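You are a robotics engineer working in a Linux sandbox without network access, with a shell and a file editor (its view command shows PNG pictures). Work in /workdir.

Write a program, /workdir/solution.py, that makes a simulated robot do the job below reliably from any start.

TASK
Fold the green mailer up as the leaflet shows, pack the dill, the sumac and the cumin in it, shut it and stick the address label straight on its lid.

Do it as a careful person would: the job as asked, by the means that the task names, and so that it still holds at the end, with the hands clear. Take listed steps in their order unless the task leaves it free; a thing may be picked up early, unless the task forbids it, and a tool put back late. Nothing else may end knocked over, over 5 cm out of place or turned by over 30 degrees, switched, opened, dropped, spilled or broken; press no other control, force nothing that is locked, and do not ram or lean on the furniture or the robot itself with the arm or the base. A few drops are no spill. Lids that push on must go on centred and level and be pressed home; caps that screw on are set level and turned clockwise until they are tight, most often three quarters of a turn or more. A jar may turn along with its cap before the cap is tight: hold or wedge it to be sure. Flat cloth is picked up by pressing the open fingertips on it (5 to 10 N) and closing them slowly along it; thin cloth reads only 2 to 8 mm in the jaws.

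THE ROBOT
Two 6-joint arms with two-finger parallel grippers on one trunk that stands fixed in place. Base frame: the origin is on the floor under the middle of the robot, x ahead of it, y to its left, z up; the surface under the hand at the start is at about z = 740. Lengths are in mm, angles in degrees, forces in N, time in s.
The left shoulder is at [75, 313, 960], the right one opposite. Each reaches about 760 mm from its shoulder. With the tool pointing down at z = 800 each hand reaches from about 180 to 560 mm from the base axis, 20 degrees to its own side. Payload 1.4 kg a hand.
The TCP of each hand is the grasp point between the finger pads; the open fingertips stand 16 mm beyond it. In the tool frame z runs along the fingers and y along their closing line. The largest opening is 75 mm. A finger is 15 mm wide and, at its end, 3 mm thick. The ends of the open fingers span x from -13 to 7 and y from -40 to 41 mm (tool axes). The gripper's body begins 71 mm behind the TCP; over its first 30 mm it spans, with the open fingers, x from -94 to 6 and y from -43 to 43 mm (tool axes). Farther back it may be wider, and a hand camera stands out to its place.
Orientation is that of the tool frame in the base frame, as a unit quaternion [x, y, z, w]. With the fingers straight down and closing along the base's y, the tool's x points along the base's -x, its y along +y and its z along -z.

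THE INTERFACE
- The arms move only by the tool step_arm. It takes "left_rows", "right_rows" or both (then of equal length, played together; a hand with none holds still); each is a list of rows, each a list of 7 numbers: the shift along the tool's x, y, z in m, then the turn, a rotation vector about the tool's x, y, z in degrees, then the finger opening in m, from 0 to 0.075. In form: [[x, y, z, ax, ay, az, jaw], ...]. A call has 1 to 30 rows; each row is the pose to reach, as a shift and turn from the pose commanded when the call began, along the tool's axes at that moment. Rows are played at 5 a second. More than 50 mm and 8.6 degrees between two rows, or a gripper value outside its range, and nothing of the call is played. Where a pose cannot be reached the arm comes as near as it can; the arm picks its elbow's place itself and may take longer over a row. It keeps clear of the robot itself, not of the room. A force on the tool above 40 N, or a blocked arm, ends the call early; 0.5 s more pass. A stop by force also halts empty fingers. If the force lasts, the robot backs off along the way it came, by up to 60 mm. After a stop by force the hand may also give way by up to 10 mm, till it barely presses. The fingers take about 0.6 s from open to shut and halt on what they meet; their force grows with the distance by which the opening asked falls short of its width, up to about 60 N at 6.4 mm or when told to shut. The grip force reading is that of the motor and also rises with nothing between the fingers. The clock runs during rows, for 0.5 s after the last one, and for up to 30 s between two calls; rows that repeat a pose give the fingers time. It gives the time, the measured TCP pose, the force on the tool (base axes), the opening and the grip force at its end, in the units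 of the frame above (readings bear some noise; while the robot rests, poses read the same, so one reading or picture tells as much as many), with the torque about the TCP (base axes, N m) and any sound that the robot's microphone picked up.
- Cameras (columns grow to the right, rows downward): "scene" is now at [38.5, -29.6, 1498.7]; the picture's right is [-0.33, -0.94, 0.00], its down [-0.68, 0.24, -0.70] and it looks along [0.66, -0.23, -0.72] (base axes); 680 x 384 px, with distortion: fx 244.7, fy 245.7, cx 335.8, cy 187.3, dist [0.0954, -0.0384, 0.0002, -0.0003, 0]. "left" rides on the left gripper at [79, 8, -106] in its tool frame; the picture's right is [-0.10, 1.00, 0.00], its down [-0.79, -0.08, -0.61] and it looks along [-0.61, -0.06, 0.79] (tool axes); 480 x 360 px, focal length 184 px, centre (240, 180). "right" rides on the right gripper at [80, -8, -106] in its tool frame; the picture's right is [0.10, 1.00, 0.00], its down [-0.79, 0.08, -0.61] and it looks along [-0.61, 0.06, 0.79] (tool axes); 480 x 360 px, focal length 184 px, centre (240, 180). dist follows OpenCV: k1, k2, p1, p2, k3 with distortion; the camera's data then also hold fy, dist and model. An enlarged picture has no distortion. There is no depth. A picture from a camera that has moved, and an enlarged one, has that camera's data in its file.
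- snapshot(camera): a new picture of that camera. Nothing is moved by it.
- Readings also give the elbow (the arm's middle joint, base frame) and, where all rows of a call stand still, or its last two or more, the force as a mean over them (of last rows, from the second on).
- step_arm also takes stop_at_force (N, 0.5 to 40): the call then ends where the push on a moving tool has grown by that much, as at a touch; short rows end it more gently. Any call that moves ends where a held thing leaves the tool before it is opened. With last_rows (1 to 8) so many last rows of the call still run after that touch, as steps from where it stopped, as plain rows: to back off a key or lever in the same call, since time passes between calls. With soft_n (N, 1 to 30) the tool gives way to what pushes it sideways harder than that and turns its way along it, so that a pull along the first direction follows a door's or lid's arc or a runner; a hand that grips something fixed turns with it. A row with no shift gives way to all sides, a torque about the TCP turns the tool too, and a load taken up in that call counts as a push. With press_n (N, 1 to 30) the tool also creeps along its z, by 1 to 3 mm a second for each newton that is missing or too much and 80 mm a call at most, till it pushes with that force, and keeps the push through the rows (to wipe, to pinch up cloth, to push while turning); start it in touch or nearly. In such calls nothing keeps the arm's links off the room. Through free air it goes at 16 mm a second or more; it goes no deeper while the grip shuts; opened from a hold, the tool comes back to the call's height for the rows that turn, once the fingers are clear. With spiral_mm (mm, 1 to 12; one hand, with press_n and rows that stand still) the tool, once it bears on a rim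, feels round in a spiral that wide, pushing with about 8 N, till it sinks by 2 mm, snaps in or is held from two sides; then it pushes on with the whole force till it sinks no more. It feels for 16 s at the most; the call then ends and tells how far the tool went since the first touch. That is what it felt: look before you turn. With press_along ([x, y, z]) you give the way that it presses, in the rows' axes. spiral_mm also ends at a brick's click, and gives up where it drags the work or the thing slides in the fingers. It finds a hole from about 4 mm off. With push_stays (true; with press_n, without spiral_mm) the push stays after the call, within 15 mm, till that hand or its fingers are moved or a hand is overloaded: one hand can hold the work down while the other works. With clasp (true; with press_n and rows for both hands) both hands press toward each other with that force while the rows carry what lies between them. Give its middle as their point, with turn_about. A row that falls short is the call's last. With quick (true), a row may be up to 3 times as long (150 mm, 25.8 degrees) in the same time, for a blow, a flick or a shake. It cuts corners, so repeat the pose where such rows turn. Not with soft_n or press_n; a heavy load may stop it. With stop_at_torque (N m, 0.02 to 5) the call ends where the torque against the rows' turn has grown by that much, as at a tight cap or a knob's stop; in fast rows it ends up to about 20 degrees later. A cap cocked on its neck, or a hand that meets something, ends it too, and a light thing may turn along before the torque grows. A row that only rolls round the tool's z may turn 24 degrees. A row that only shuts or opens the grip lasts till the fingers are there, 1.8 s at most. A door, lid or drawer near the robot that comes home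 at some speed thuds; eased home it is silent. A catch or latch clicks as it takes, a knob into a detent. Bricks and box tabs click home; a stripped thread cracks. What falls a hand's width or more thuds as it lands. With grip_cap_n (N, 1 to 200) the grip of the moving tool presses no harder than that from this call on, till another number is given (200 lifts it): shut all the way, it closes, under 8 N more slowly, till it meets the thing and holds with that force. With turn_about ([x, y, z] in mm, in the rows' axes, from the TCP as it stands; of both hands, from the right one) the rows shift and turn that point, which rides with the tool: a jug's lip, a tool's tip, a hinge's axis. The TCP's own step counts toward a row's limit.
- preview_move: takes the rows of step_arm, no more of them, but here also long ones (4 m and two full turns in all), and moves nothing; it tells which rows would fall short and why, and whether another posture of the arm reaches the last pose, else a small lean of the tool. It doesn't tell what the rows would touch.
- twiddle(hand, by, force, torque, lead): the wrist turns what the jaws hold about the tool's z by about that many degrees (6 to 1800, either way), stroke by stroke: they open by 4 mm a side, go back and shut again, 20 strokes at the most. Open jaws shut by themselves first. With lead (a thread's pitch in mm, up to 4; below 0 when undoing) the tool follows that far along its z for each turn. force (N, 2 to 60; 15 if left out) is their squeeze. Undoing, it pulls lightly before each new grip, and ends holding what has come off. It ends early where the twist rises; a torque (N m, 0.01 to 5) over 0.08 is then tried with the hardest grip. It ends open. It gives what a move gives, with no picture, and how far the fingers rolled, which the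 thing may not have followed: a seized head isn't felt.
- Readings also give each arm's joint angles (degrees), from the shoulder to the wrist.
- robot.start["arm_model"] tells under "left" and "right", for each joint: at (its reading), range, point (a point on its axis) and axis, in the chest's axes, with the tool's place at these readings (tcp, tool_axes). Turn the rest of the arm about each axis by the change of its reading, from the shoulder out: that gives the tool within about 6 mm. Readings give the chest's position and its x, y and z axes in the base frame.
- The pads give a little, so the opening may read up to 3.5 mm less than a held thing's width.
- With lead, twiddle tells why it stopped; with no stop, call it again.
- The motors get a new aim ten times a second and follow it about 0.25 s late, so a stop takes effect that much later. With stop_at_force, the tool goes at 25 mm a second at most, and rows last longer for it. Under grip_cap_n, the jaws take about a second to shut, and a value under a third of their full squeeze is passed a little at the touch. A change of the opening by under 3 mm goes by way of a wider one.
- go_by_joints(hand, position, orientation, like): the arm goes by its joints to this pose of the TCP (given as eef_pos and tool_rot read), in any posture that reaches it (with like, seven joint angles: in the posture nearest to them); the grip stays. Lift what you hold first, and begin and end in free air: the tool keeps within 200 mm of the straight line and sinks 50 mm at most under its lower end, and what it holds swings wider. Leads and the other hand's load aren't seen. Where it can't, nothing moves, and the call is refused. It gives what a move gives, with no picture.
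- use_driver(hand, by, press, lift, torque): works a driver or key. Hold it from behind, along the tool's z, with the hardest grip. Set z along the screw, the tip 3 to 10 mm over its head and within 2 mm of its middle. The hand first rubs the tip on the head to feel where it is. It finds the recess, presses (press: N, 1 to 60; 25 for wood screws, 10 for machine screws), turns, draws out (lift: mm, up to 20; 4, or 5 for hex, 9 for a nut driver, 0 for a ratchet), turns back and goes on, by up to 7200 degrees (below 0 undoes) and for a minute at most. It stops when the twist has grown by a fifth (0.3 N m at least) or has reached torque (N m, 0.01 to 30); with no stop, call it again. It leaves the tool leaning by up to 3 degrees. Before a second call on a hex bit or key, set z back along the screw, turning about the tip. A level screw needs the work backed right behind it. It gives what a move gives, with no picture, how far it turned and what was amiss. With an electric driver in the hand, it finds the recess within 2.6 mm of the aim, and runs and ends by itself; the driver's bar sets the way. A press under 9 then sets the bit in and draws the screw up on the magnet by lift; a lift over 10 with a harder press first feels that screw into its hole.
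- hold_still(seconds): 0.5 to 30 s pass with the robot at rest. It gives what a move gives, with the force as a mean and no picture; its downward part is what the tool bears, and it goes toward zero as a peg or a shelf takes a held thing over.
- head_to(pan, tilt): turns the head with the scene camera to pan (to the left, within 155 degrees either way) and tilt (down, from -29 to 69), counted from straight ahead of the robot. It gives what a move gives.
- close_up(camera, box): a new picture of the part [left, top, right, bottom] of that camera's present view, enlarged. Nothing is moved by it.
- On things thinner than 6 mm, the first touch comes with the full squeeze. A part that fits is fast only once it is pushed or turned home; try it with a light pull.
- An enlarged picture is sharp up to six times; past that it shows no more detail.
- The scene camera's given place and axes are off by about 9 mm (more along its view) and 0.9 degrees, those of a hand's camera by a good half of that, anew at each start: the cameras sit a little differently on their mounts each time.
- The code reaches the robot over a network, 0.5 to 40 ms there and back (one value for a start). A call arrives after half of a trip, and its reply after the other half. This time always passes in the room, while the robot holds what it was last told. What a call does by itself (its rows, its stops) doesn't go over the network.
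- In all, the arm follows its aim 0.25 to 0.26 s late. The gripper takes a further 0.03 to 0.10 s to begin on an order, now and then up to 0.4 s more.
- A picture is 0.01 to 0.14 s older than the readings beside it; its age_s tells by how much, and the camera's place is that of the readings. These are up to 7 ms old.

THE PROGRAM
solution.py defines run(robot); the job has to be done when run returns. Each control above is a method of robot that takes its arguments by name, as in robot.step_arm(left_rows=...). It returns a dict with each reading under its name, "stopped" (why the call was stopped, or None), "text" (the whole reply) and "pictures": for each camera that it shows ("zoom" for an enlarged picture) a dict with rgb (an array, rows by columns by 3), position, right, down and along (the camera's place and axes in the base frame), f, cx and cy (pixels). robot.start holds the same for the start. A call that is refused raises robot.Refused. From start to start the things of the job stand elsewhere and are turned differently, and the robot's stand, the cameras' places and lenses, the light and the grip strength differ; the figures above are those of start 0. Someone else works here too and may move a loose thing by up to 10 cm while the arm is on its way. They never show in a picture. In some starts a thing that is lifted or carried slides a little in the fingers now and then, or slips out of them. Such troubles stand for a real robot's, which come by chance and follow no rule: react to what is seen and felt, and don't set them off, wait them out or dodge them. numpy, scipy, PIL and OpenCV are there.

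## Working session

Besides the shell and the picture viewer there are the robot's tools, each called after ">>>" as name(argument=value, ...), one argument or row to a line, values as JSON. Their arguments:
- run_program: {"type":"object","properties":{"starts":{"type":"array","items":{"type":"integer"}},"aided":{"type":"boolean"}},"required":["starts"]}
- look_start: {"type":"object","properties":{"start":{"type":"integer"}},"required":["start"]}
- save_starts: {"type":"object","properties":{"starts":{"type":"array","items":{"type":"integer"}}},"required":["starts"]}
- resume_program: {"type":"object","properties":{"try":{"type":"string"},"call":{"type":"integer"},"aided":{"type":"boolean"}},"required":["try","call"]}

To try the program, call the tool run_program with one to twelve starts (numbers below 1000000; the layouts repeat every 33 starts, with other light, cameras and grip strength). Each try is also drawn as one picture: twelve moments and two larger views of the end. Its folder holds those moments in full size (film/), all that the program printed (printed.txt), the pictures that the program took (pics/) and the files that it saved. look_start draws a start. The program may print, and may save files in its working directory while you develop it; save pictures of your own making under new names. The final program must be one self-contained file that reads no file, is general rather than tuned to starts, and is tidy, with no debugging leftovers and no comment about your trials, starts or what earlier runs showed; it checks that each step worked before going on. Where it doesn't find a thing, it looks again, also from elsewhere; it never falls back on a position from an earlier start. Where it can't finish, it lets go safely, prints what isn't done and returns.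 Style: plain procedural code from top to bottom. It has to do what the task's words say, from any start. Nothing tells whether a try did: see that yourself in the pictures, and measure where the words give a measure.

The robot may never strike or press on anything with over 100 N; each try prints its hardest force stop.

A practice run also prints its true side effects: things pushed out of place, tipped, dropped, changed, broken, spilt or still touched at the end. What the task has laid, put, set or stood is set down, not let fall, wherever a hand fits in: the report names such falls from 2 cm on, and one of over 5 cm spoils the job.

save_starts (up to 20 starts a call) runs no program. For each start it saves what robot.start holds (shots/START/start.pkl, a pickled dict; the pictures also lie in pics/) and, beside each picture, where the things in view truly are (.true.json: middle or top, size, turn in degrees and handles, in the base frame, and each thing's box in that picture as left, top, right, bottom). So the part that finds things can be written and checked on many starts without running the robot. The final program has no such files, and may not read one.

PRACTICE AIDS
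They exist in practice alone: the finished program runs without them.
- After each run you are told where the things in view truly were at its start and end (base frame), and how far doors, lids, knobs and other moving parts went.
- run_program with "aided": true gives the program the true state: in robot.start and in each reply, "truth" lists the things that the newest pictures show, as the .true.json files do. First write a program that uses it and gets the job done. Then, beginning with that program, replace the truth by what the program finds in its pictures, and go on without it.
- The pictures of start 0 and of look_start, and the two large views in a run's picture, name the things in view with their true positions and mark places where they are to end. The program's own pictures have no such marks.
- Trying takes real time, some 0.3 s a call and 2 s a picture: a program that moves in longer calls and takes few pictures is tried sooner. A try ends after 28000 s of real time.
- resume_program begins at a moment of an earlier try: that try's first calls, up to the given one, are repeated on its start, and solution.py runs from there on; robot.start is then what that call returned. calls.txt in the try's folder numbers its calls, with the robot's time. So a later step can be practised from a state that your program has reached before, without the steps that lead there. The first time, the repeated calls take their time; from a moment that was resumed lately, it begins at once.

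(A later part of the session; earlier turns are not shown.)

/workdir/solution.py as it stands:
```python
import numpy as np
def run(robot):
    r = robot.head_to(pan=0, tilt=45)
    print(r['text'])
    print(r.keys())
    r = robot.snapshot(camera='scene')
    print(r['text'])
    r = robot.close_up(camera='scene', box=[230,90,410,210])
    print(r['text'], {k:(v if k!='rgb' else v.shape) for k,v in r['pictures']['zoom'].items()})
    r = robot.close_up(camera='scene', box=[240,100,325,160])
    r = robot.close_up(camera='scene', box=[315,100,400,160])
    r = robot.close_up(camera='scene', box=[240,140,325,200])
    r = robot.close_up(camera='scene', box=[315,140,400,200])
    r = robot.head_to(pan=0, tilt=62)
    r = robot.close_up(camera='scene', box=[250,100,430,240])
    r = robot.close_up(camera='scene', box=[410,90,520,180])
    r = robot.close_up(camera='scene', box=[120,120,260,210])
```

```bash
mkdir -p /workdir/dev; cd /workdir/dev; cat > lib0.py <<'EOF'
import numpy as np, cv2, json, pickle
from scipy.spatial.transform import Rotation as Rot, Slerp
np.set_printoptions(precision=1, suppress=True, linewidth=200)
S = {}
def unit(v):
    v=np.asarray(v,float); return v/np.linalg.norm(v)
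def frame(z, y):
    z=unit(z); y=np.asarray(y,float); y=unit(y-z*(y@z))
    return np.column_stack([np.cross(y,z),y,z])
def init(robot):
    S['robot']=robot; S['r']=robot.start
    S['cmd']={h:meas(h) for h in('left','right')}
    S['jaw']={h:min(75,robot.start[h+'_opening']) for h in('left','right')}
def meas(h):
    r=S['r']; return np.array(r[h+'_eef_pos'],float), Rot.from_quat(r[h+'_tool_rot']).as_matrix()
def rows_for(h, poses):
    p0,R0=S['cmd'][h]
    return [[*(R0.T@(p-p0)/1000), *np.degrees(Rot.from_matrix(R0.T@R).as_rotvec()), j/1000] for p,R,j in poses]
def line(h,p,R=None,jaw=None,step=30,n=None):
    p0,R0=S['cmd'][h]; p=np.array(p,float)
    R=R0 if R is None else R; jaw=S['jaw'][h] if jaw is None else jaw
    rv=Rot.from_matrix(R0.T@R).as_rotvec()
    n=n or int(max(1,np.ceil(np.linalg.norm(p-p0)/step),np.ceil(np.degrees(np.linalg.norm(rv))/8)))
    return [(p0+(p-p0)*k/n,R0@Rot.from_rotvec(rv*k/n).as_matrix(),jaw) for k in range(1,n+1)]
def play(paths,**kw):
    n=max(len(v) for v in paths.values())
    paths={h:v+[v[-1]]*(n-len(v)) for h,v in paths.items()}
    for i in range(0,n,30):
        a={h+'_rows':rows_for(h,v[i:i+30]) for h,v in paths.items()}
        r=S['r']=S['robot'].step_arm(**a,**kw)
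        for h,v in paths.items():
            p,R,j=v[i:i+30][-1]; S['cmd'][h]=(p,R); S['jaw'][h]=j
        if r['stopped']:
            print('STOPPED',r['stopped'])
            for h in paths: S['cmd'][h]=meas(h)
            break
    return r
def go(h,p,R=None,jaw=None,step=30,**kw):
    return play({h:line(h,p,R,jaw,step)},**kw)
def rep(h,tag=''):
    p,R=meas(h); pc,Rc=S['cmd'][h]; r=S['r']
    print(tag,h,'t',r['clock'],'meas',p,'err',p-pc,'rot',np.degrees(Rot.from_matrix(R@Rc.T).as_rotvec()),'F',r[h+'_wrist_force'],'op',r[h+'_opening'],'q',r[h+'_joint angles'])
def proj(c,P):
    d=np.asarray(P,float)-c['position']
    x,y,z=d@c['right'],d@c['down'],d@c['along']
    a,b=x/z,y/z
    if 'dist' in c:
        k1,k2,p1,p2,k3=c['dist']; r2=a*a+b*b; g=1+k1*r2+k2*r2*r2+k3*r2**3
        a,b=a*g+2*p1*a*b+p2*(r2+2*a*a),b*g+p1*(r2+2*b*b)+2*p2*a*b
    return np.stack([c['cx']+c['f']*a,c['cy']+c.get('fy',c['f'])*b],-1)
def zoom(cam,P,half):
    r=S['robot'].snapshot(camera=cam); c=r['pictures'][cam]
    u,v=proj(c,P); H,W=c['rgb'].shape[:2]
    hh=half*H/W
    u=np.clip(u,half,W-half); v=np.clip(v,hh,H-hh)
    return S['robot'].close_up(camera=cam,box=[int(u-half),int(v-hh),int(u+half),int(v+hh)])
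DOWN=frame([0,0,-1],[0,1,0])
EOF
cat > e1.py <<'EOF'
def run(robot):
    init(robot)
    print(json.dumps(robot.start['truth'])[:600])
    S['r']=robot.head_to(pan=0, tilt=55)
    zoom('scene',[800,-30,830],50)
    zoom('scene',[415,1,741],90)
    # right hand horizontal, fingers toward +y, closing line along x
    R=frame([0,1,0],[1,0,0])
    r=go('right',[380,-150,1000],DOWN); rep('right')
    print(r['text']); print(r['pictures'].keys())
    R=frame([0,1,-0.0],[-1,0,0])
    r=go('right',[380,-50,1000],R); rep('right')
    zoom('scene',[380,-110,1000],70)
    r=go('right',[380,-50,1000],R,jaw=0); rep('right')
    r=go('right',[380,-50,1000],R,jaw=0); rep('right')
    zoom('scene',[380,-90,1000],55)
    R2=frame([0,1,0],[-0.55,0,0.83])
    r=go('right',[380,-50,1000],R2,jaw=0); rep('right')
    zoom('scene',[380,-110,1000],70)
    R3=frame([0,1,0],[-0.83,0,-0.55])
    r=go('right',[380,-50,1000],R3,jaw=0); rep('right')
    zoom('scene',[380,-110,1000],70)
    r=go('right',[380,-50,1000],R3,jaw=75); rep('right')
    r=go('right',[380,-50,1000],R3,jaw=75); rep('right')
    zoom('scene',[380,-110,1000],70)
EOF
cat lib0.py e1.py > ../solution.py
```

```text
(no output)
```

>>> run_program(
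  starts=[1],
  aided=true,
)

```text
start 1: the program ran to its end; ended at 17 s after 23 calls; force stops 0; side effects: none; picture: runs/005_start1/film.png
truly, at the start (base frame, mm): green mailer middle [415.0, 1.0, 741.0], turned -64.0 degrees; dill middle [475.0, 314.0, 759.0], turned 12.0 degrees; green mailer inside top [419.0, 2.0, 743.0], turned -64.0 degrees; sumac middle [457.0, 398.0, 759.0], turned 12.0 degrees; cumin middle [440.0, 481.0, 759.0], turned 12.0 degrees; address label middle [471.0, -302.0, 815.0], turned -126.0 degrees; label feeder middle [510.0, -330.0, 777.0], turned -126.0 degrees; white parcel board middle [457.0, 398.0, 744.0], turned 12.0 degrees; green mailer right front ear middle [398.0, -129.0, 741.0], turned to -0.0 degrees (shut 90.0, open 0.0); green mailer right inner wall middle [493.0, -161.0, 741.0], turned to 0.0 degrees (shut 90.0, open 0.0); green mailer right wall top middle [480.0, -135.0, 741.0], turned to -0.0 degrees (shut 90.0, open 0.0); green mailer right outer wall middle [467.0, -108.0, 741.0], turned to -0.0 degrees (shut 90.0, open 0.0); green mailer front wall middle [350.0, -31.0, 741.0], turned to 0.0 degrees (shut 90.0, open 0.0)
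truly, at the end (base frame, mm): green mailer middle [415.0, 1.0, 741.0], turned -64.0 degrees; dill middle [475.0, 314.0, 759.0], turned 12.0 degrees; green mailer inside top [419.0, 2.0, 743.0], turned -64.0 degrees; sumac middle [457.0, 398.0, 759.0], turned 12.0 degrees; cumin middle [440.0, 481.0, 759.0], turned 12.0 degrees; address label middle [471.0, -302.0, 815.0], turned -126.0 degrees; green mailer front wall middle [350.0, -31.0, 741.0], turned to 0.0 degrees (shut 90.0, open 0.0); green mailer right front ear middle [398.0, -129.0, 741.0], turned to -0.0 degrees (shut 90.0, open 0.0); green mailer right outer wall middle [467.0, -108.0, 741.0], turned to -0.0 degrees (shut 90.0, open 0.0); green mailer back wall middle [481.0, 32.0, 741.0], turned to -0.0 degrees (shut 90.0, open 0.0); green mailer right wall top middle [480.0, -135.0, 741.0], turned to -0.0 degrees (shut 90.0, open 0.0); green mailer left front ear middle [303.0, 69.0, 741.0], turned to -0.0 degrees (shut 90.0, open 0.0); green mailer right back ear middle [527.0, -68.0, 741.0], turned to 0.0 degrees (shut 90.0, open 0.0); green mailer right inner wall middle [493.0, -161.0, 741.0], turned to 0.0 degrees (shut 90.0, open 0.0); green mailer left outer wall middle [363.0, 109.0, 741.0], turned to -0.0 degrees (shut 90.0, open 0.0); green mailer left back ear middle [432.0, 131.0, 741.0], turned to 0.0 degrees (shut 90.0, open 0.0)
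truly, parts that move: green mailer right front ear turns from 90 (shut) to 0 (open) degrees: -0 at the start, -0 to -0 on the way, -0 at the end; green mailer right inner wall turns from 90 (shut) to 0 (open) degrees: 0 at the start, 0 to 0 on the way, 0 at the end; green mailer right wall top turns from 90 (shut) to 0 (open) degrees: -0 at the start, -0 to -0 on the way, -0 at the end; green mailer right outer wall turns from 90 (shut) to 0 (open) degrees: -0 at the start, -0 to -0 on the way, -0 at the end; green mailer front wall turns from 90 (shut) to 0 (open) degrees: 0 at the start, 0 to 0 on the way, 0 at the end; green mailer right back ear turns from 90 (shut) to 0 (open) degrees: 0 at the start, 0 to 0 on the way, 0 at the end; green mailer back wall turns from 90 (shut) to 0 (open) degrees: -0 at the start, -0 to -0 on the way, -0 at the end; green mailer left front ear turns from 90 (shut) to 0 (open) degrees: -0 at the start, -0 to -0 on the way, -0 at the end
ot_top_z": [740.0, 743.0]}, {"name": "dill", "centre": [475.0, 314.0, 759.0], "size": [42.0, 42.0, 22.0], "yaw": 12.0, "tilt": 0, "foot_top_z": [748.0, 770.0]}, {"name": "green mailer inside", "top": [419.0, 2.0, 743.0], "size": [142.0, 66.0], "yaw": -64.0}, {"name": "sumac", "centre": [457.0, 398.0, 759.0], "size": [42.0, 42.0, 22.0], "yaw": 12.0, "tilt": 0, "foot_top_z": [748.0, 770.0]}, {"name": "cumin", "centre": [440.0, 481.0, 759.0], "size": [42.0, 42.0, 22.0], "yaw": 12.0, "t
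 right t 3.8 meas [ 381.3 -148.9 1001.4] err [1.3 1.1 1.4] rot [ 0.5 -0.3  0.7] F [-4.4, -1.2, -1.7] op 74.9 q [22.4, 28.4, 0.0, 64.0, 87.0, 89.7, 21.7]
clock: 3.8
left_eef_pos: [254.7, 591.2, 956.3]
left_tool_rot: [-0.005, 1.0, 0.005, 0.0]
left_wrist_force: [0.0, 0.7, 0.7]
left_torque: [0.0, -0.02, 0.03]
left_opening: 75.0
left_grip_force: 0.1
left_joint angles: [-50.5, 22.9, 0.0, 82.4, 74.3, 90.4, -49.9]
left_elbow: [137.8, 395.1, 1203.1]
right_eef_pos: [381.3, -148.9, 1001.4]
right_tool_rot: [-0.006, 1.0, 0.004, 0.003]
right_wrist_force: [-4.4, -1.2, -1.7]
right_torque: [0.03, -0.04, 0.04]
right_opening: 74.9
right_grip_force: 0.1
right_joint angles: [22.4, 28.4, 0.0, 64.0, 87.0, 89.7, 21.7]
right_elbow: [195.7, -245.2, 1190.4]
right joints allow a turn about the tool's z of: [90.0, -140.0]
chest position: [-0.0, -0.1, 959.9]
chest axes: [[1.0, 0.0, 0.0], [0.0, 1.0, 0.0], [0.0, 0.0, 1.0]]
head pan, tilt: [0.1, 55.0]
dict_keys([])
 right t 7.7 meas [380.7 -50.  998.4] err [ 0.7  0.  -1.6] rot [-0.3  0.6 -0.5] F [0.4, 0.1, 2.2] op 74.9 q [14.7, 11.8, 0.0, 135.6, -56.2, 15.2, -0.4]
 right t 9.0 meas [ 380.5  -49.7 1000.2] err [0.5 0.3 0.2] rot [-0.  -0.  -0.2] F [-2.7, -0.9, 0.1] op 0.0 q [14.7, 11.9, 0.0, 135.6, -57.5, 15.0, -0.1]
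 right t 9.8 meas [ 380.6  -49.7 1000.2] err [0.6 0.3 0.2] rot [-0.  -0.  -0.2] F [-1.9, -0.3, 1.3] op 0.0 q [14.7, 11.9, 0.0, 135.6, -57.5, 15.0, -0.1]
 right t 12.1 meas [380.7 -50.2 999.8] err [ 0.7 -0.2 -0.2] rot [ 0.1 -0.6 -0.2] F [-3.4, 0.2, -0.4] op 0.0 q [13.2, 21.6, 0.0, 128.2, -60.2, 13.4, 56.2]
 right t 15.4 meas [378.9 -50.5 998.9] err [-1.1 -0.5 -1.1] rot [0.1 1.2 0.1] F [1.3, 0.9, -3.7] op 0.0 q [15.7, 9.2, 0.0, 141.8, -61.3, 15.5, -32.0]
 right t 16.6 meas [379.1 -50.  999.5] err [-0.9  0.  -0.5] rot [0.1 0.5 0.1] F [3.2, -0.1, -2.5] op 74.9 q [15.8, 9.1, 0.0, 141.8, -61.2, 15.7, -32.7]
 right t 17.3 meas [379.1 -50.  999.5] err [-0.9  0.  -0.5] rot [0.1 0.5 0.1] F [2.1, 0.1, -2.2] op 74.9 q [15.8, 9.1, 0.0, 141.8, -61.2, 15.7, -32.7]
```

```bash
cd /workdir; cat > dev/mont.py <<'EOF'
import sys,cv2,numpy as np
# usage: mont.py out cols scale files...
out,cols,sc=sys.argv[1],int(sys.argv[2]),float(sys.argv[3]); fs=sys.argv[4:]
ims=[]
for f in fs:
    im=cv2.imread(f); 
    im=cv2.resize(im,(int(680*sc),int(680*sc*im.shape[0]/im.shape[1])),interpolation=cv2.INTER_AREA if sc<1 else cv2.INTER_CUBIC)
    cv2.putText(im,f.split('/')[-1][:-4],(3,14),0,0.5,(0,255,255),1); ims.append(im)
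rows=[]
for i in range(0,len(ims),cols):
    r=ims[i:i+cols]; H=max(x.shape[0] for x in r)
    r=[np.pad(x,((0,H-x.shape[0]),(0,0),(0,0))) for x in r]
    r+= [np.zeros_like(r[0])]*(cols-len(r)); rows.append(np.hstack(r))
cv2.imwrite(out,np.vstack(rows))
EOF
ls runs/005_start1/pics/*zoom.png; python3 dev/mont.py /tmp/m.png 2 1 $(ls runs/005_start1/pics/*zoom.png | tail -5) $(ls runs/005_start1/pics/*zoom.png | head -1)
```

```text
runs/005_start1/pics/003_zoom.png
runs/005_start1/pics/005_zoom.png
runs/005_start1/pics/010_zoom.png
runs/005_start1/pics/014_zoom.png
runs/005_start1/pics/017_zoom.png
runs/005_start1/pics/020_zoom.png
runs/005_start1/pics/024_zoom.png
```

View /tmp/m.png

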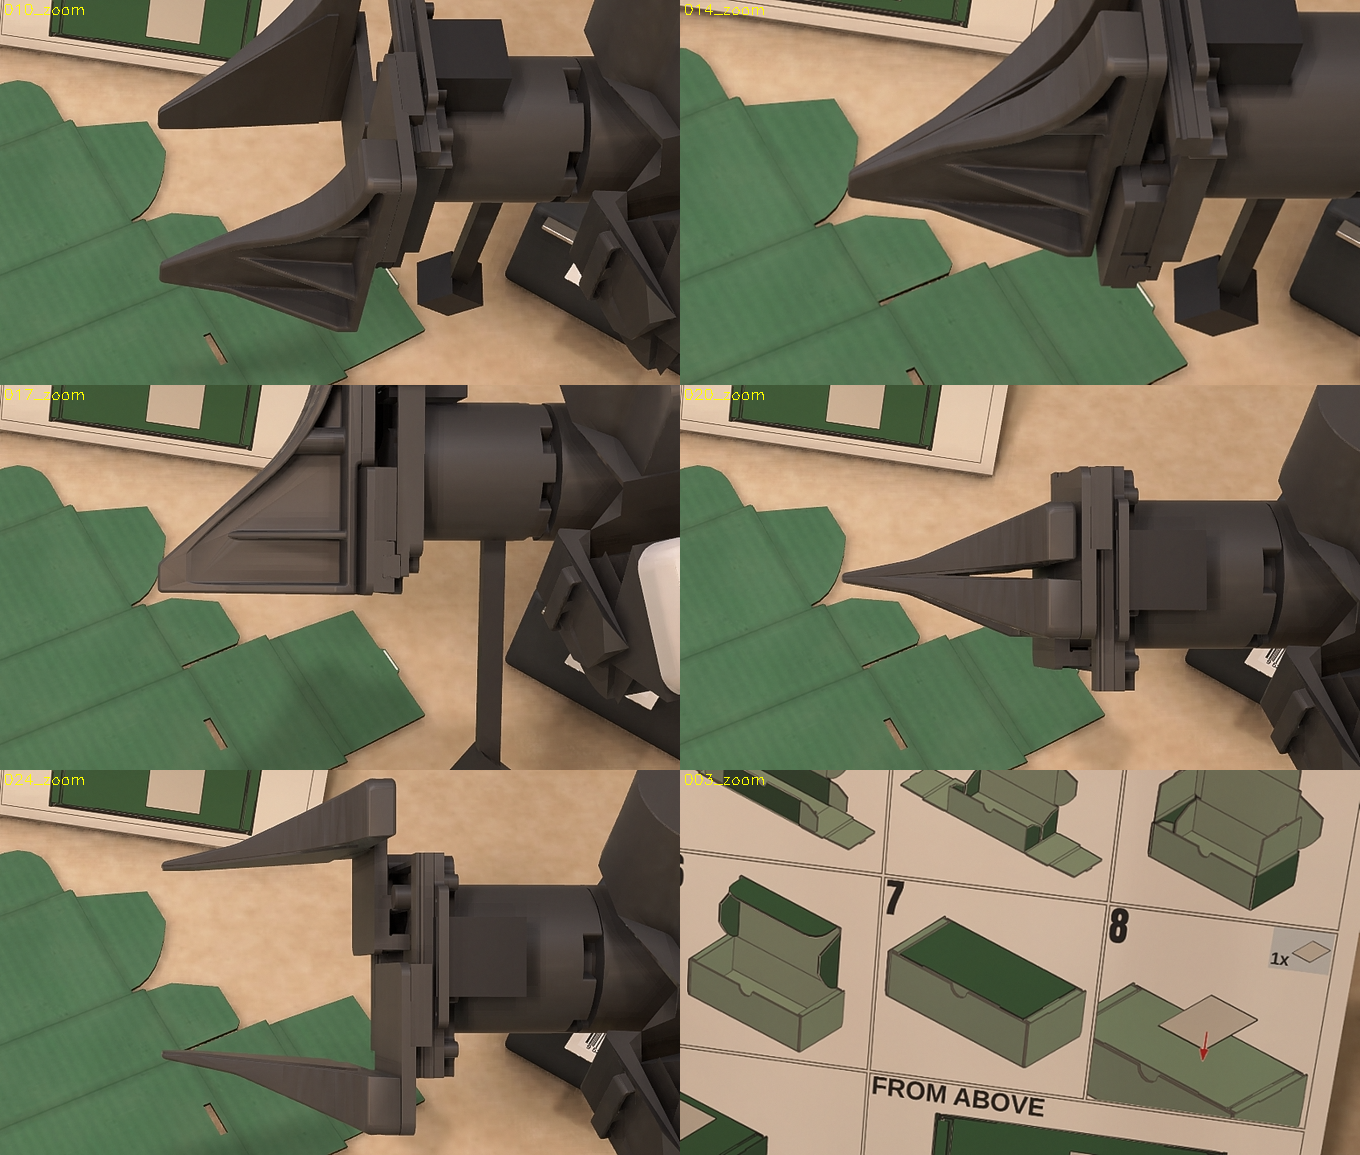

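```bash
cd /workdir; cat > dev/viz.py <<'EOF'
import sys,json,cv2,numpy as np
sys.path.insert(0,'/workdir/dev')
from lib0 import *
def load(path):
    c={k:(np.array(v) if isinstance(v,list) else v) for k,v in json.load(open(path[:-4]+'.json')).items()}
    c['rgb']=cv2.imread(path)[:,:,::-1].copy(); return c
def rect(c,o,ex,ey,xr,yr,s,grid=10):
    xs=np.arange(xr[0],xr[1],1/s); ys=np.arange(yr[1],yr[0],-1/s)
    X,Y=np.meshgrid(xs,ys); P=np.array(o)+X[...,None]*np.array(ex)+Y[...,None]*np.array(ey)
    uv=proj(c,P).astype(np.float32)-0.5
    im=cv2.remap(c['rgb'][:,:,::-1],uv[...,0],uv[...,1],cv2.INTER_CUBIC)
    if grid:
        ov=im.copy()
        for x in range(int(np.ceil(xr[0]/grid))*grid,xr[1],grid):
            u=int(round((x-xr[0])*s)); cv2.line(ov,(u,0),(u,im.shape[0]),(255,255,255) if x%(5*grid) else (0,255,255),1)
        for y in range(int(np.ceil(yr[0]/grid))*grid,yr[1],grid):
            v=int(round((yr[1]-y)*s)); cv2.line(ov,(0,v),(im.shape[1],v),(255,255,255) if y%(5*grid) else (0,255,255),1)
        im=cv2.addWeighted(ov,0.25,im,0.75,0)
        for x in range(int(np.ceil(xr[0]/grid/5))*grid*5,xr[1],grid*5): cv2.putText(im,str(x),(int((x-xr[0])*s),12),0,0.45,(0,0,255),1)
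        for y in range(int(np.ceil(yr[0]/grid/5))*grid*5,yr[1],grid*5): cv2.putText(im,str(y),(0,int((yr[1]-y)*s)),0,0.45,(0,0,255),1)
    return im
EOF
python3 - <<'EOF'
import sys; sys.path.insert(0,'/workdir/dev')
from viz import *
d='runs/005_start1/pics/'
R2=frame([0,1,0],[-0.55,0,0.83]); R3=frame([0,1,0],[-0.83,0,-0.55])
a=rect(load(d+'017_zoom.png'),[380.7,-50.2,999.8],R2[:,2],R2[:,0],(-200,30),(-100,100),3)
b=rect(load(d+'020_zoom.png'),[378.9,-50.5,998.9],R3[:,2],R3[:,1],(-200,30),(-100,100),3)
cv2.imwrite('/tmp/m.png',np.hstack([a,b]))
y=np.radians(-64); ex=np.array([np.cos(y),np.sin(y),0]); ey=np.array([-np.sin(y),np.cos(y),0])
cv2.imwrite('/tmp/m2.png',rect(load(d+'005_zoom.png'),[415,1,743],ex,ey,(-230,230),(-130,270),3))
EOF
```

```text
(no output)
```

View /tmp/m.png

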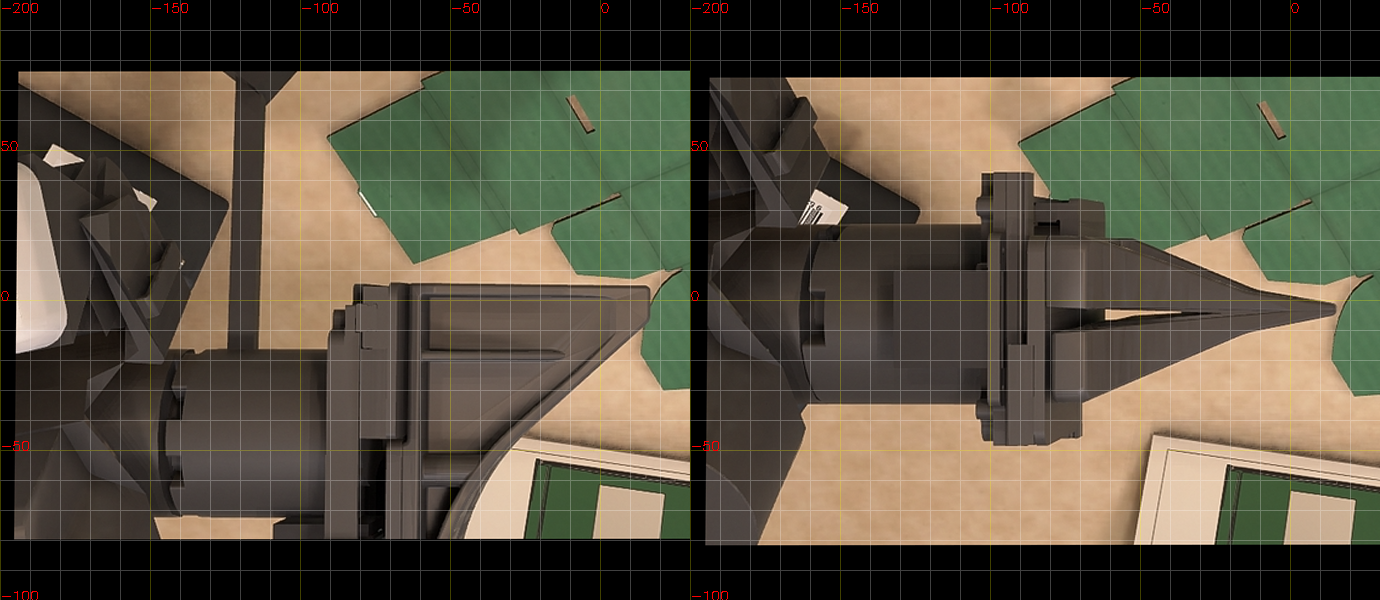

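View /tmp/m2.png

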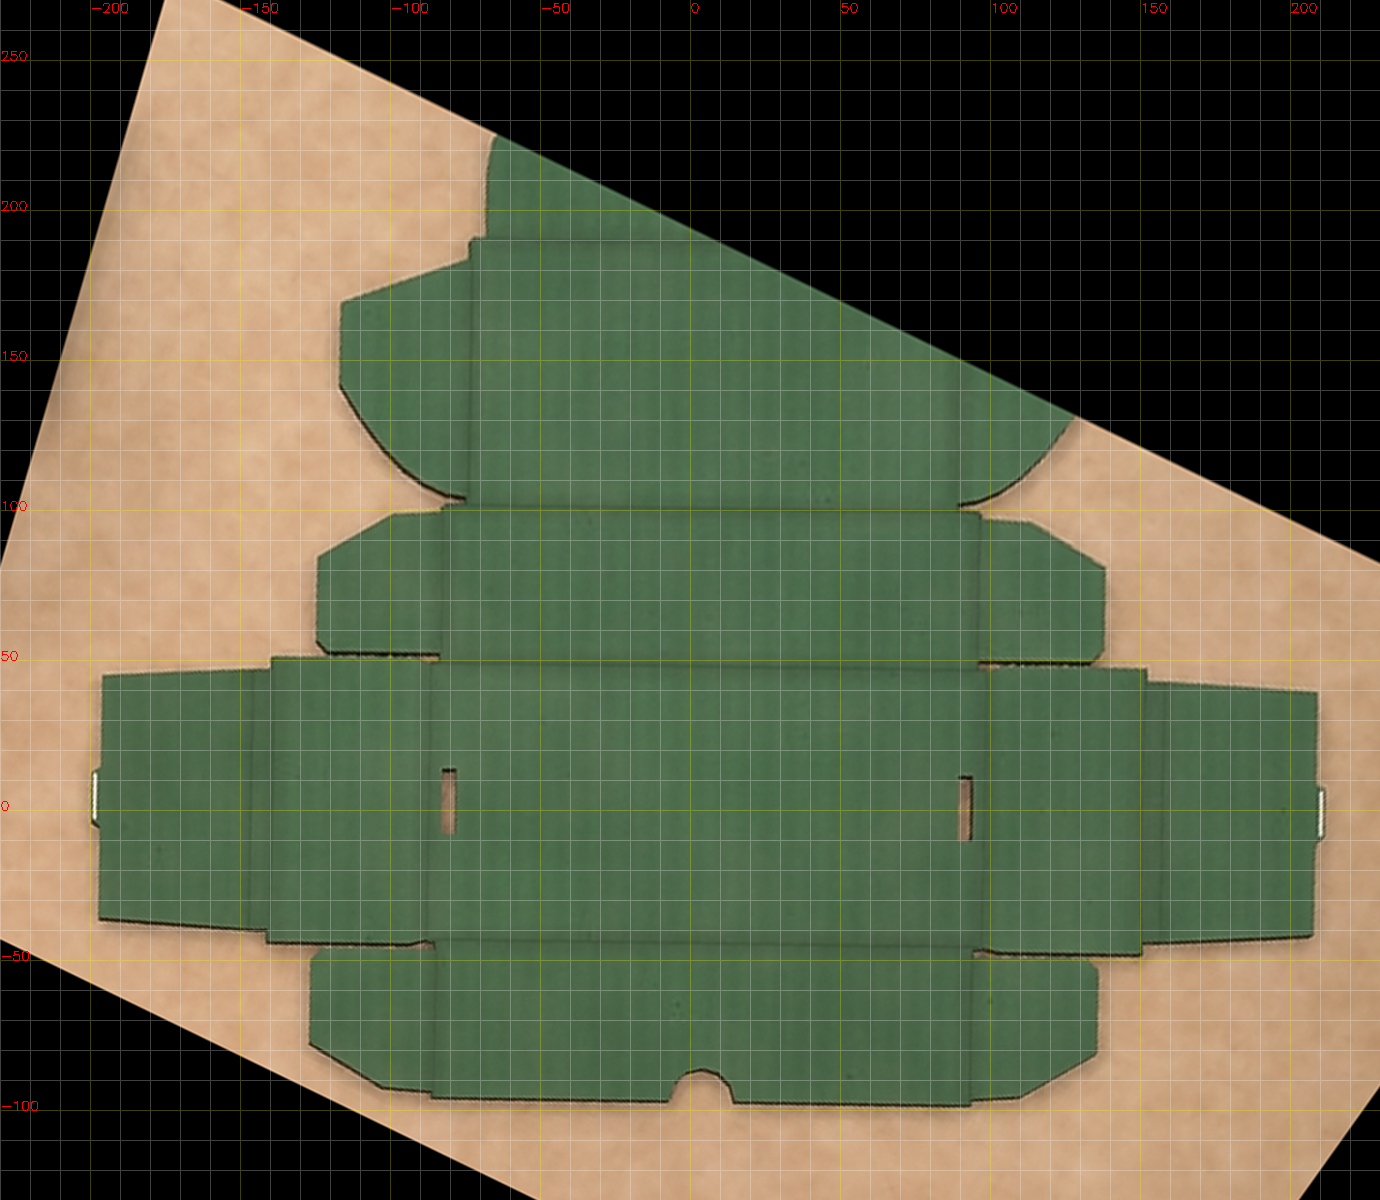

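```bash
cd /workdir; python3 dev/mont.py /tmp/m.png 5 0.47 $(for s in 2 3 4 5 6 7 8 9 10 11 12 13 14 15 16 17 18 19 20 21 22 23 24 25 26 27 28 29 30 31; do cp shots/$s/pics/000_scene.png /tmp/s$s.png; echo /tmp/s$s.png; done)
cat > dev/kin.py <<'EOF'
JI=[0,1,3,4,5,6]
def arm_model(start,h):
    m=start['arm_model'][h]; C=np.array(start['chest axes'],float).T; o=np.array(start['chest position'],float)
    return dict(at=np.array(m['at'])[JI],range=np.array(m['range'])[JI],point=np.array(m['point'])[JI]@C.T+o,
        axis=np.array([unit(a) for a in np.array(m['axis'])[JI]])@C.T,tcp=C@np.array(m['tcp'])+o,R=Rot.from_matrix(C@np.array(m['tool_axes']).T).as_matrix())
def rod(a,t):
    K=np.array([[0,-a[2],a[1]],[a[2],0,-a[0]],[-a[1],a[0],0]]); return np.eye(3)+np.sin(t)*K+(1-np.cos(t))*K@K
def fk(m,q):
    R=np.eye(3); t=np.zeros(3); pts=[]; axs=[]
    for k in range(6):
        pts.append(R@m['point'][k]+t); axs.append(R@m['axis'][k])
        Q=rod(m['axis'][k],np.radians(q[k]-m['at'][k]))
        t=t+R@(m['point'][k]-Q@m['point'][k]); R=R@Q
    return R@m['tcp']+t,R@m['R'],np.array(pts),np.array(axs)
def ik(m,p,R,q0,it=60):
    q=np.array(q0,float)
    for _ in range(it):
        P,Q,pts,axs=fk(m,q)
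        e=np.r_[p-P,150*Rot.from_matrix(R@Q.T).as_rotvec()]
        if np.linalg.norm(e)<0.05: break
        J=np.vstack([np.cross(axs,P-pts).T,150*axs.T])
        d=np.degrees(np.linalg.solve(J.T@J+25*np.eye(6),J.T@e))
        q=np.clip(q+d*min(1,15/np.abs(d).max()),m['range'][:,0],m['range'][:,1])
    return q,np.linalg.norm(e)
EOF
python3 - <<'EOF'
import pickle
exec(open('dev/lib0.py').read()); exec(open('dev/kin.py').read())
s=pickle.load(open('shots/1/start.pkl','rb')); m=arm_model(s,'right')
print(fk(m,[15.7, 9.2, 141.8, -61.3, 15.5, -32.0])[:2], fk(m,[22.4, 28.4, 64.0, 87.0, 89.7, 21.7])[0])
print(fk(m,[0,0,90,90,90,0]))
for i in range(0,33,3):
    s=pickle.load(open(f'shots/{i}/start.pkl','rb')); m=arm_model(s,'right'); print(i,s['chest position'],s['chest axes'][0],fk(m,[0,0,90,90,90,0])[0],s['left_eef_pos'],s['right_eef_pos'],s['head pan, tilt'],s['pictures']['scene']['f'],s['pictures']['right']['f'])
EOF
```

```text
(array([378.9, -50.5, 998.9]), array([[ 0.5, -0.8, -0. ],
       [ 0. , -0. ,  1. ],
       [-0.8, -0.5,  0. ]])) [ 381.3 -149.1 1001.2]
(array([ 281.1, -300.1, 1043.6]), array([[-1.,  0.,  0.],
       [ 0.,  1.,  0.],
       [-0.,  0., -1.]]), array([[  60. , -300.1,  919. ],
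       [  80. , -300.1,  959.9],
       [  80. , -300. , 1223.9],
       [ 325. , -300. , 1284. ],
       [ 364.5, -300.1, 1210. ],
       [ 325. , -300.1, 1174.7]]), array([[ 0.,  0.,  1.],
       [ 0.,  1.,  0.],
       [ 0.,  1., -0.],
       [ 0.,  1., -0.],
       [-1.,  0., -0.],
       [ 0.,  0., -1.]]))
0 [0.0, -0.0, 960.2] [1.0, 0.0004, 0.0] [ 281.2 -299.9 1043.9] [237.1, 483.3, 1007.1] [322.8, -90.9, 956.8] [-19.3, 45.8] 244.7 184.1
3 [-0.1, -0.0, 959.9] [1.0, 0.0, 0.0] [ 280.9 -299.9 1043.6] [302.7, 346.0, 956.6] [273.0, 22.6, 957.3] [4.4, 61.8] 265.4 184.1
6 [-0.0, 0.1, 959.9] [1.0, 0.0004, 0.0] [ 281.2 -299.8 1043.5] [316.2, 313.0, 1031.9] [273.7, -22.3, 957.0] [2.2, 60.0] 301.8 184.1
9 [0.1, -0.1, 959.9] [1.0, 0.0, 0.0] [ 281.1 -300.1 1043.7] [305.7, 549.9, 957.5] [317.6, -103.0, 957.0] [-5.0, 56.9] 250.8 184.1
12 [-0.1, 0.0, 959.9] [1.0, 0.0, 0.0] [ 280.9 -300.  1043.7] [187.2, 526.5, 987.8] [303.9, -377.5, 954.7] [20.4, 49.5] 260.6 184.1
15 [-0.0, -0.0, 960.0] [1.0, 0.0004, 0.0] [ 281.1 -299.9 1043.7] [234.8, 489.7, 1021.0] [268.2, -50.7, 956.7] [3.6, 49.5] 249.5 184.1
18 [0.1, -0.1, 960.2] [1.0, 0.0004, 0.0] [ 281.2 -300.  1043.9] [359.6, 163.6, 956.9] [276.4, -433.1, 994.0] [-7.1, 60.6] 267.3 184.1
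21 [-0.0, -0.0, 960.0] [1.0, 0.0, 0.0] [ 281.  -300.1 1043.7] [287.8, 567.2, 956.6] [320.5, -94.5, 957.1] [-15.2, 68.8] 296.3 184.1
24 [0.2, -0.0, 960.2] [1.0, 0.0004, 0.0] [ 281.3 -299.9 1043.9] [241.1, 484.6, 991.1] [265.2, -65.5, 991.0] [-18.5, 54.6] 251.1 184.1
27 [0.2, -0.1, 959.9] [1.0, 0.0004, 0.0] [ 281.3 -300.  1043.6] [239.6, 599.2, 957.3] [301.7, -387.4, 955.5] [5.5, 55.0] 277.5 184.1
30 [-0.1, 0.0, 960.0] [1.0, 0.0004, 0.0] [ 281.1 -299.9 1043.7] [213.1, 510.5, 1013.2] [293.5, -403.7, 953.9] [-8.1, 59.8] 312.9 184.1
```

View /tmp/m.png

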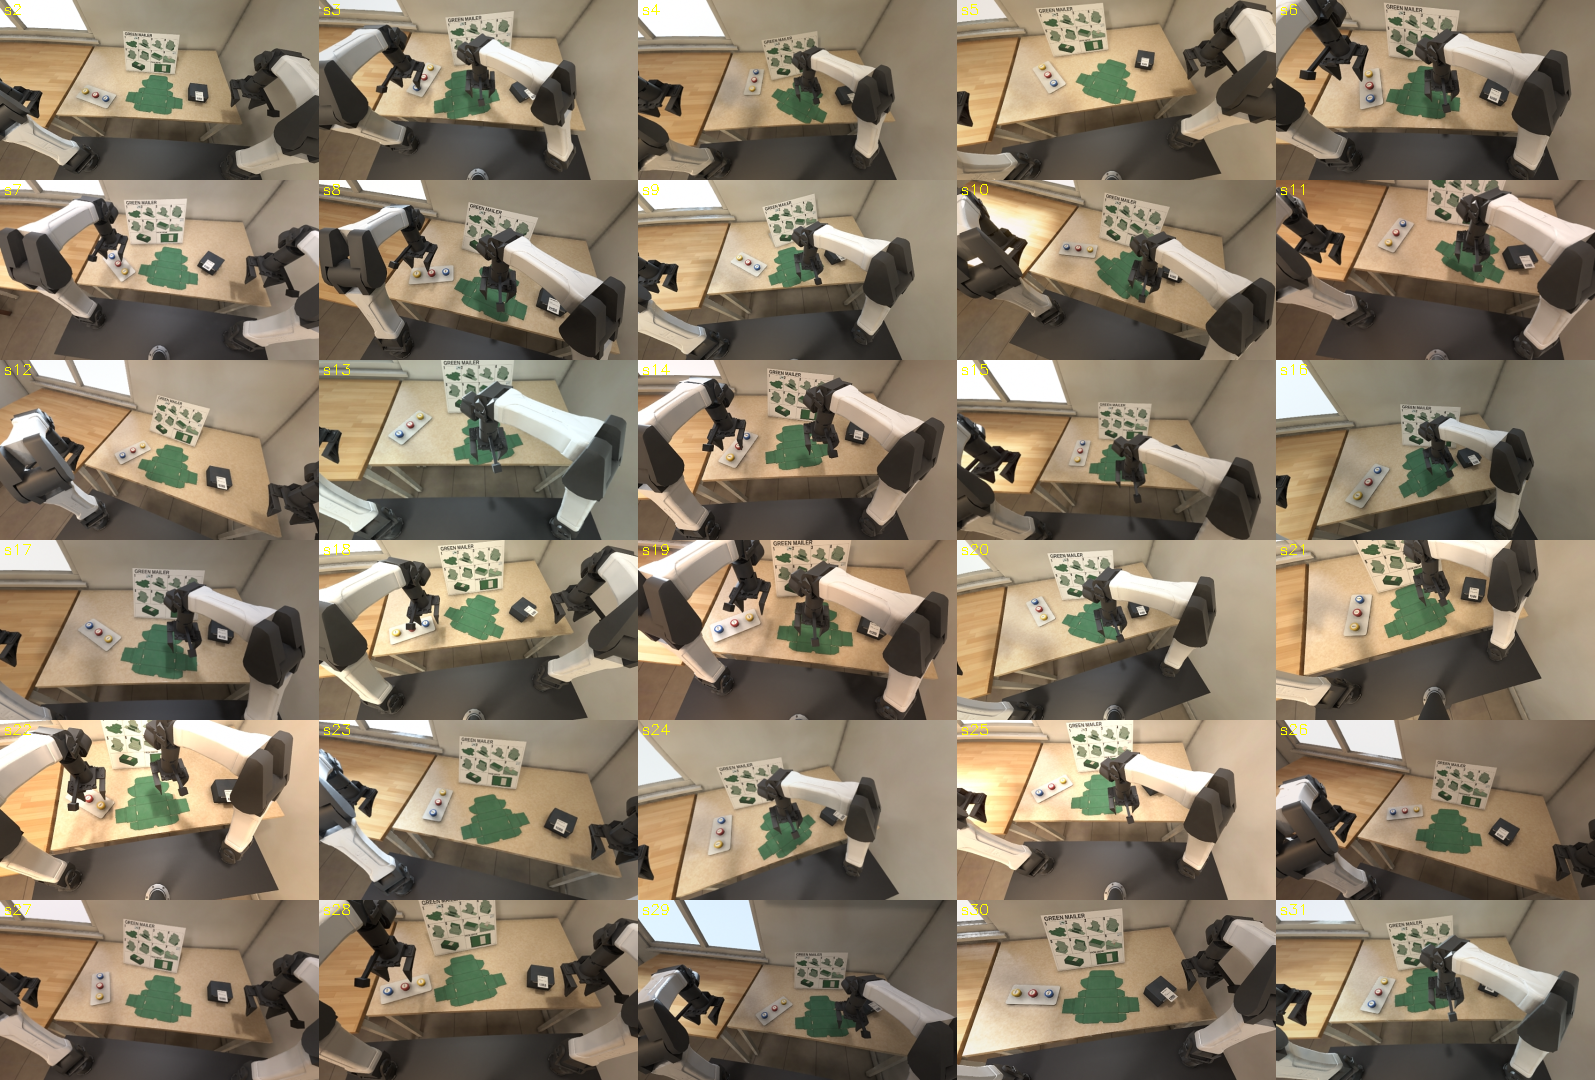

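```bash
cd /workdir/dev; cat >> lib0.py <<'EOF'
def setbox(c,yaw,z=740):
    y=np.radians(yaw); S['B']=(np.array([c[0],c[1],z],float),np.array([[np.cos(y),-np.sin(y),0],[np.sin(y),np.cos(y),0],[0,0,1]]))
def truth(name=None):
    t=S['r'].get('truth') or []
    if isinstance(t,dict): t=t['things']
    d={x['name'].replace('green mailer ',''):x for x in t}
    return d if name is None else d.get(name)
def angs(tag=''):
    d=truth(); m=d.get('green mailer')
    print(tag,'BOX',m and (m['centre'],m['yaw'],m['tilt']),{''.join(w[0] for w in k.split()):v['now'] for k,v in d.items() if 'now' in v and abs(v['now'])>0.5}, 'zero:',' '.join(''.join(w[0] for w in k.split()) for k,v in d.items() if 'now' in v and abs(v['now'])<=0.5))
def W(p): return S['B'][0]+S['B'][1]@np.array(p,float)
def Wd(v): return S['B'][1]@np.array(v,float)
def L(p): return S['B'][1].T@(np.array(p,float)-S['B'][0])
def bf(z,y): return frame(Wd(z),Wd(y))
def tcp(tip,R,off=(0,0,16)): return W(tip)-R@np.array(off,float)
def tipat(h,off=(0,0,16)):
    p,R=meas(h); return L(p+R@np.array(off,float))
def gob(h,tip,R=None,jaw=None,step=30,off=(0,0,16),**kw):
    R=S['cmd'][h][1] if R is None else R
    return go(h,tcp(tip,R,off),R,jaw,step,**kw)
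def repb(h,tag='',off=(0,0,16)):
    p,R=meas(h); pc,Rc=S['cmd'][h]; r=S['r']
    print(tag,h[0],'t',r['clock'],'tip',tipat(h,off),'cmd',L(pc+Rc@np.array(off,float)),'rot',np.degrees(S['B'][1].T@Rot.from_matrix(R@Rc.T).as_rotvec()),'F',S['B'][1].T@np.array(r[h+'_wrist_force']),'op',r[h+'_opening'])
def sd(a): return np.sin(np.radians(a))
def cd(a): return np.cos(np.radians(a))
def look(P=(0,0,0),half=60):
    if 'sc' not in S: S['sc']=S['robot'].snapshot(camera='scene')['pictures']['scene']
    u,v=proj(S['sc'],W(P)); hh=half*384/680
    S['r']=S['robot'].close_up(camera='scene',box=[int(u-half),int(v-hh),int(u+half),int(v+hh)])
    return S['r']['pictures']['zoom']
EOF
cat > e2.py <<'EOF'
def run(robot):
    init(robot)
    m=truth('green mailer'); setbox(m['centre'],m['yaw'])
    S['r']=robot.head_to(pan=0, tilt=62)
    RL=bf([sd(25),0,-cd(25)],[-1,0,0])
    RL=bf([sd(25),0,-cd(25)],[0,1,0]) 
    RL=bf([sd(25),0,-cd(25)],[-1,0,0])
    RR=bf([0,sd(25),-cd(25)],[0,-1,0])
    play({'left':line('left',tcp([-50,10,120],RL),RL,0),'right':line('right',tcp([50,-112,120],RR),RR,0)})
    rep('left'); rep('right')
    play({'left':line('left',tcp([-50,10,20],RL),RL,0),'right':line('right',tcp([50,-112,20],RR),RR,0)})
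    rep('left'); rep('right'); angs()
    look([0,-40,0],70)
    for z in (12,8,4,0,-4,-8,-12):
        gob('left',[-50,10,z],step=4); repb('left')
    for z in (12,8,4,0,-4,-8):
        gob('right',[50,-112,z],step=4); repb('right')
    look([20,-80,0],50); angs()
    for y in (-106,-102,-98,-94,-90):
        gob('right',[50,y,-3],step=4); repb('right'); angs()
    look([20,-80,0],50); angs()
    for y,z in ((-90,2),(-90,7),(-89,12),(-86,18),(-82,24)):
        gob('right',[50,y,z],step=4); repb('right'); angs()
    look([20,-80,0],50); angs()
EOF
cat lib0.py e2.py > ../solution.py
```

```text
(no output)
```

>>> run_program(
  starts=[19],
  aided=true,
)

```text
start 19: the program ran to its end; ended at 26 s after 31 calls; force stops 2, the hardest at 41 N; side effects: parcel is still touched; picture: runs/006_start19/film.png
truly, at the start (base frame, mm): green mailer middle [365.0, -44.0, 741.0], turned -89.0 degrees; dill middle [336.0, 478.0, 759.0], turned -147.0 degrees; green mailer inside top [369.0, -44.0, 743.0], turned -89.0 degrees; sumac middle [382.0, 406.0, 759.0], turned -147.0 degrees; cumin middle [429.0, 335.0, 759.0], turned -147.0 degrees; address label middle [399.0, -329.0, 815.0], turned -109.0 degrees; green mailer front wall middle [293.0, -44.0, 741.0], turned to 0.0 degrees (shut 90.0, open 0.0); green mailer left front ear middle [293.0, 65.0, 741.0], turned to -0.0 degrees (shut 90.0, open 0.0); green mailer left outer wall middle [364.0, 76.0, 741.0], turned to -0.0 degrees (shut 90.0, open 0.0); green mailer right front ear middle [295.0, -154.0, 741.0], turned to -0.0 degrees (shut 90.0, open 0.0); green mailer left wall top middle [364.0, 106.0, 741.0], turned to -0.0 degrees (shut 90.0, open 0.0); green mailer back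 wall middle [439.0, -43.0, 741.0], turned to -0.0 degrees (shut 90.0, open 0.0); green mailer left inner wall middle [364.0, 135.0, 741.0], turned to -0.0 degrees (shut 90.0, open 0.0); green mailer left back ear middle [436.0, 67.0, 741.0], turned to 0.0 degrees (shut 90.0, open 0.0); green mailer right outer wall middle [367.0, -164.0, 741.0], turned to -0.0 degrees (shut 90.0, open 0.0); green mailer right wall top middle [367.0, -194.0, 741.0], turned to -0.0 degrees (shut 90.0, open 0.0)
truly, at the end (base frame, mm): green mailer middle [370.0, -51.0, 741.0], turned -85.0 degrees; dill middle [336.0, 478.0, 759.0], turned -147.0 degrees; green mailer inside top [374.0, -51.0, 743.0], turned -85.0 degrees; sumac middle [382.0, 406.0, 759.0], turned -147.0 degrees; cumin middle [429.0, 335.0, 759.0], turned -147.0 degrees; green mailer left outer wall middle [360.0, 69.0, 742.0], turned to 0.1 degrees (shut 90.0, open 0.0); green mailer front wall middle [298.0, -57.0, 742.0], turned to 0.0 degrees (shut 90.0, open 0.0); green mailer left back ear middle [432.0, 64.0, 742.0], turned to 0.1 degrees (shut 90.0, open 0.0); green mailer right front ear middle [308.0, -166.0, 742.0], turned to 0.0 degrees (shut 90.0, open 0.0); green mailer left wall top middle [358.0, 98.0, 742.0], turned to -0.0 degrees (shut 90.0, open 0.0); green mailer back wall middle [443.0, -45.0, 742.0], turned to 0.0 degrees (shut 90.0, open 0.0); green mailer left front ear middle [290.0, 53.0, 742.0], turned to 0.1 degrees (shut 90.0, open 0.0); green mailer left inner wall middle [355.0, 127.0, 742.0], turned to -0.0 degrees (shut 90.0, open 0.0); green mailer right outer wall middle [380.0, -171.0, 742.0], turned to 0.0 degrees (shut 90.0, open 0.0); green mailer left lid wing middle [506.0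, 62.0, 742.0], turned to 0.0 degrees (shut 90.0, open 0.0); green mailer right wall top middle [383.0, -200.0, 742.0], turned to -0.0 degrees (shut 90.0, open 0.0)
truly, parts that move: green mailer front wall turns from 90 (shut) to 0 (open) degrees: 0 at the start, 0 to 0 on the way, 0 at the end; green mailer left front ear turns from 90 (shut) to 0 (open) degrees: -0 at the start, -0 to 0.1 on the way, 0.1 at the end; green mailer left outer wall turns from 90 (shut) to 0 (open) degrees: -0 at the start, -0 to 0.1 on the way, 0.1 at the end; green mailer right front ear turns from 90 (shut) to 0 (open) degrees: -0 at the start, -0 to -0 on the way, 0 at the end; green mailer left wall top turns from 90 (shut) to 0 (open) degrees: -0 at the start, -0 to -0 on the way, -0 at the end; green mailer back wall turns from 90 (shut) to 0 (open) degrees: -0 at the start, -0 to 0.1 on the way, 0 at the end; green mailer left inner wall turns from 90 (shut) to 0 (open) degrees: -0 at the start, -0 to -0 on the way, -0 at the end; green mailer left back ear turns from 90 (shut) to 0 (open) degrees: 0 at the start, 0 to 0.1 on the way, 0.1 at the end
47.0, 741.0], -89.0, 0) {} zero: low fw lbe rfe lwt bw lfe liw llw row
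 r t 16.4 tip [  52.3 -112.6    0.7] cmd [  50. -106.   -3.] rot [-0.7 -0.6 -0.3] F [ -1.1 -13.9  20.6] op 0.0
 BOX ([365.0, -47.0, 741.0], -89.0, 0) {} zero: low fw lbe rfe lwt bw lfe liw row llw
 r t 17.1 tip [  52.9 -112.2    0.5] cmd [  50. -102.   -3.] rot [-1.7 -0.8 -0.4] F [ -3.5 -17.5  26.1] op 0.0
 BOX ([364.0, -47.0, 741.0], -89.0, 0) {} zero: low fw lbe rfe lwt bw lfe liw row llw
STOPPED stopped in row 1 (right hand): the force on the tool passed its limit at 41 N (the readings are from after the stop); the commanded pose is now the measured one
 r t 18.2 tip [  52.5 -108.9    1.8] cmd [  52.5 -108.9    1.8] rot [0. 0. 0.] F [ 0.4 -0.6  3.5] op 0.0
 BOX ([364.0, -48.0, 741.0], -89.0, 0) {} zero: low fw rfe lbe lwt bw lfe liw row llw
 r t 19.5 tip [  56.  -107.9   -1. ] cmd [ 50. -94.  -3.] rot [-3.  -1.5 -0.8] F [ -4.5 -18.3  33.7] op 0.3
 BOX ([364.0, -49.0, 741.0], -89.0, 0) {} zero: low fw rfe lbe lwt bw lfe liw row llw
STOPPED stopped in row 2 (right hand): the force on the tool passed its limit at 41 N (the readings are from after the stop); the commanded pose is now the measured one
 r t 20.8 tip [  53.5 -108.3    0.9] cmd [  53.5 -108.3    0.9] rot [0. 0. 0.] F [-1.2 -6.6 15.7] op 0.0
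 BOX ([364.0, -49.0, 741.0], -89.0, 0) {} zero: low fw rfe lbe lwt bw lfe liw row llw
 BOX ([364.0, -49.0, 741.0], -89.0, 0) {} zero: low fw rfe lbe lwt bw lfe liw row llw
 r t 22.3 tip [  55.1 -106.5    0.4] cmd [ 50. -90.   2.] rot [-3.6 -0.6 -1.1] F [ -4.5 -16.   26.9] op 0.6
 BOX ([364.0, -49.0, 741.0], -89.0, 0) {} zero: low fw rfe lbe lwt bw lfe liw row llw
 r t 23.3 tip [  54.1 -106.4    1.7] cmd [ 50. -90.   7.] rot [-3.9 -0.3 -1.1] F [-4.7 -9.9 14.2] op 0.5
 BOX ([364.0, -49.0, 741.0], -89.0, 0) {} zero: low fw rfe lbe lwt bw lfe liw row llw
 r t 24.2 tip [ 54.7 -92.3   6.3] cmd [ 50. -89.  12.] rot [-0.7 -0.6 -0.6] F [-1.7 -0.8 -2.2] op 0.1
 BOX ([370.0, -51.0, 741.0], -85.0, 0) {} zero: low fw lbe rfe lwt bw lfe liw row llw
 r t 25.1 tip [ 52.3 -87.1  11.6] cmd [ 50. -86.  18.] rot [-0.3  0.1 -0.7] F [-0.6  0.2 -3. ] op 0.1
 BOX ([370.0, -51.0, 741.0], -85.0, 0) {} zero: low fw lbe rfe lwt bw lfe liw row llw
 r t 26.1 tip [ 51.4 -83.   18.5] cmd [ 50. -82.  24.] rot [-0.1  0.2 -0.7] F [ 0.   0.3 -2.8] op 0.1
 BOX ([370.0, -51.0, 741.0], -85.0, 0) {} zero: low fw lbe rfe lwt bw lfe liw row llw
 BOX ([370.0, -51.0, 741.0], -85.0, 0) {} zero: low fw lbe rfe lwt bw lfe liw row llw
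```

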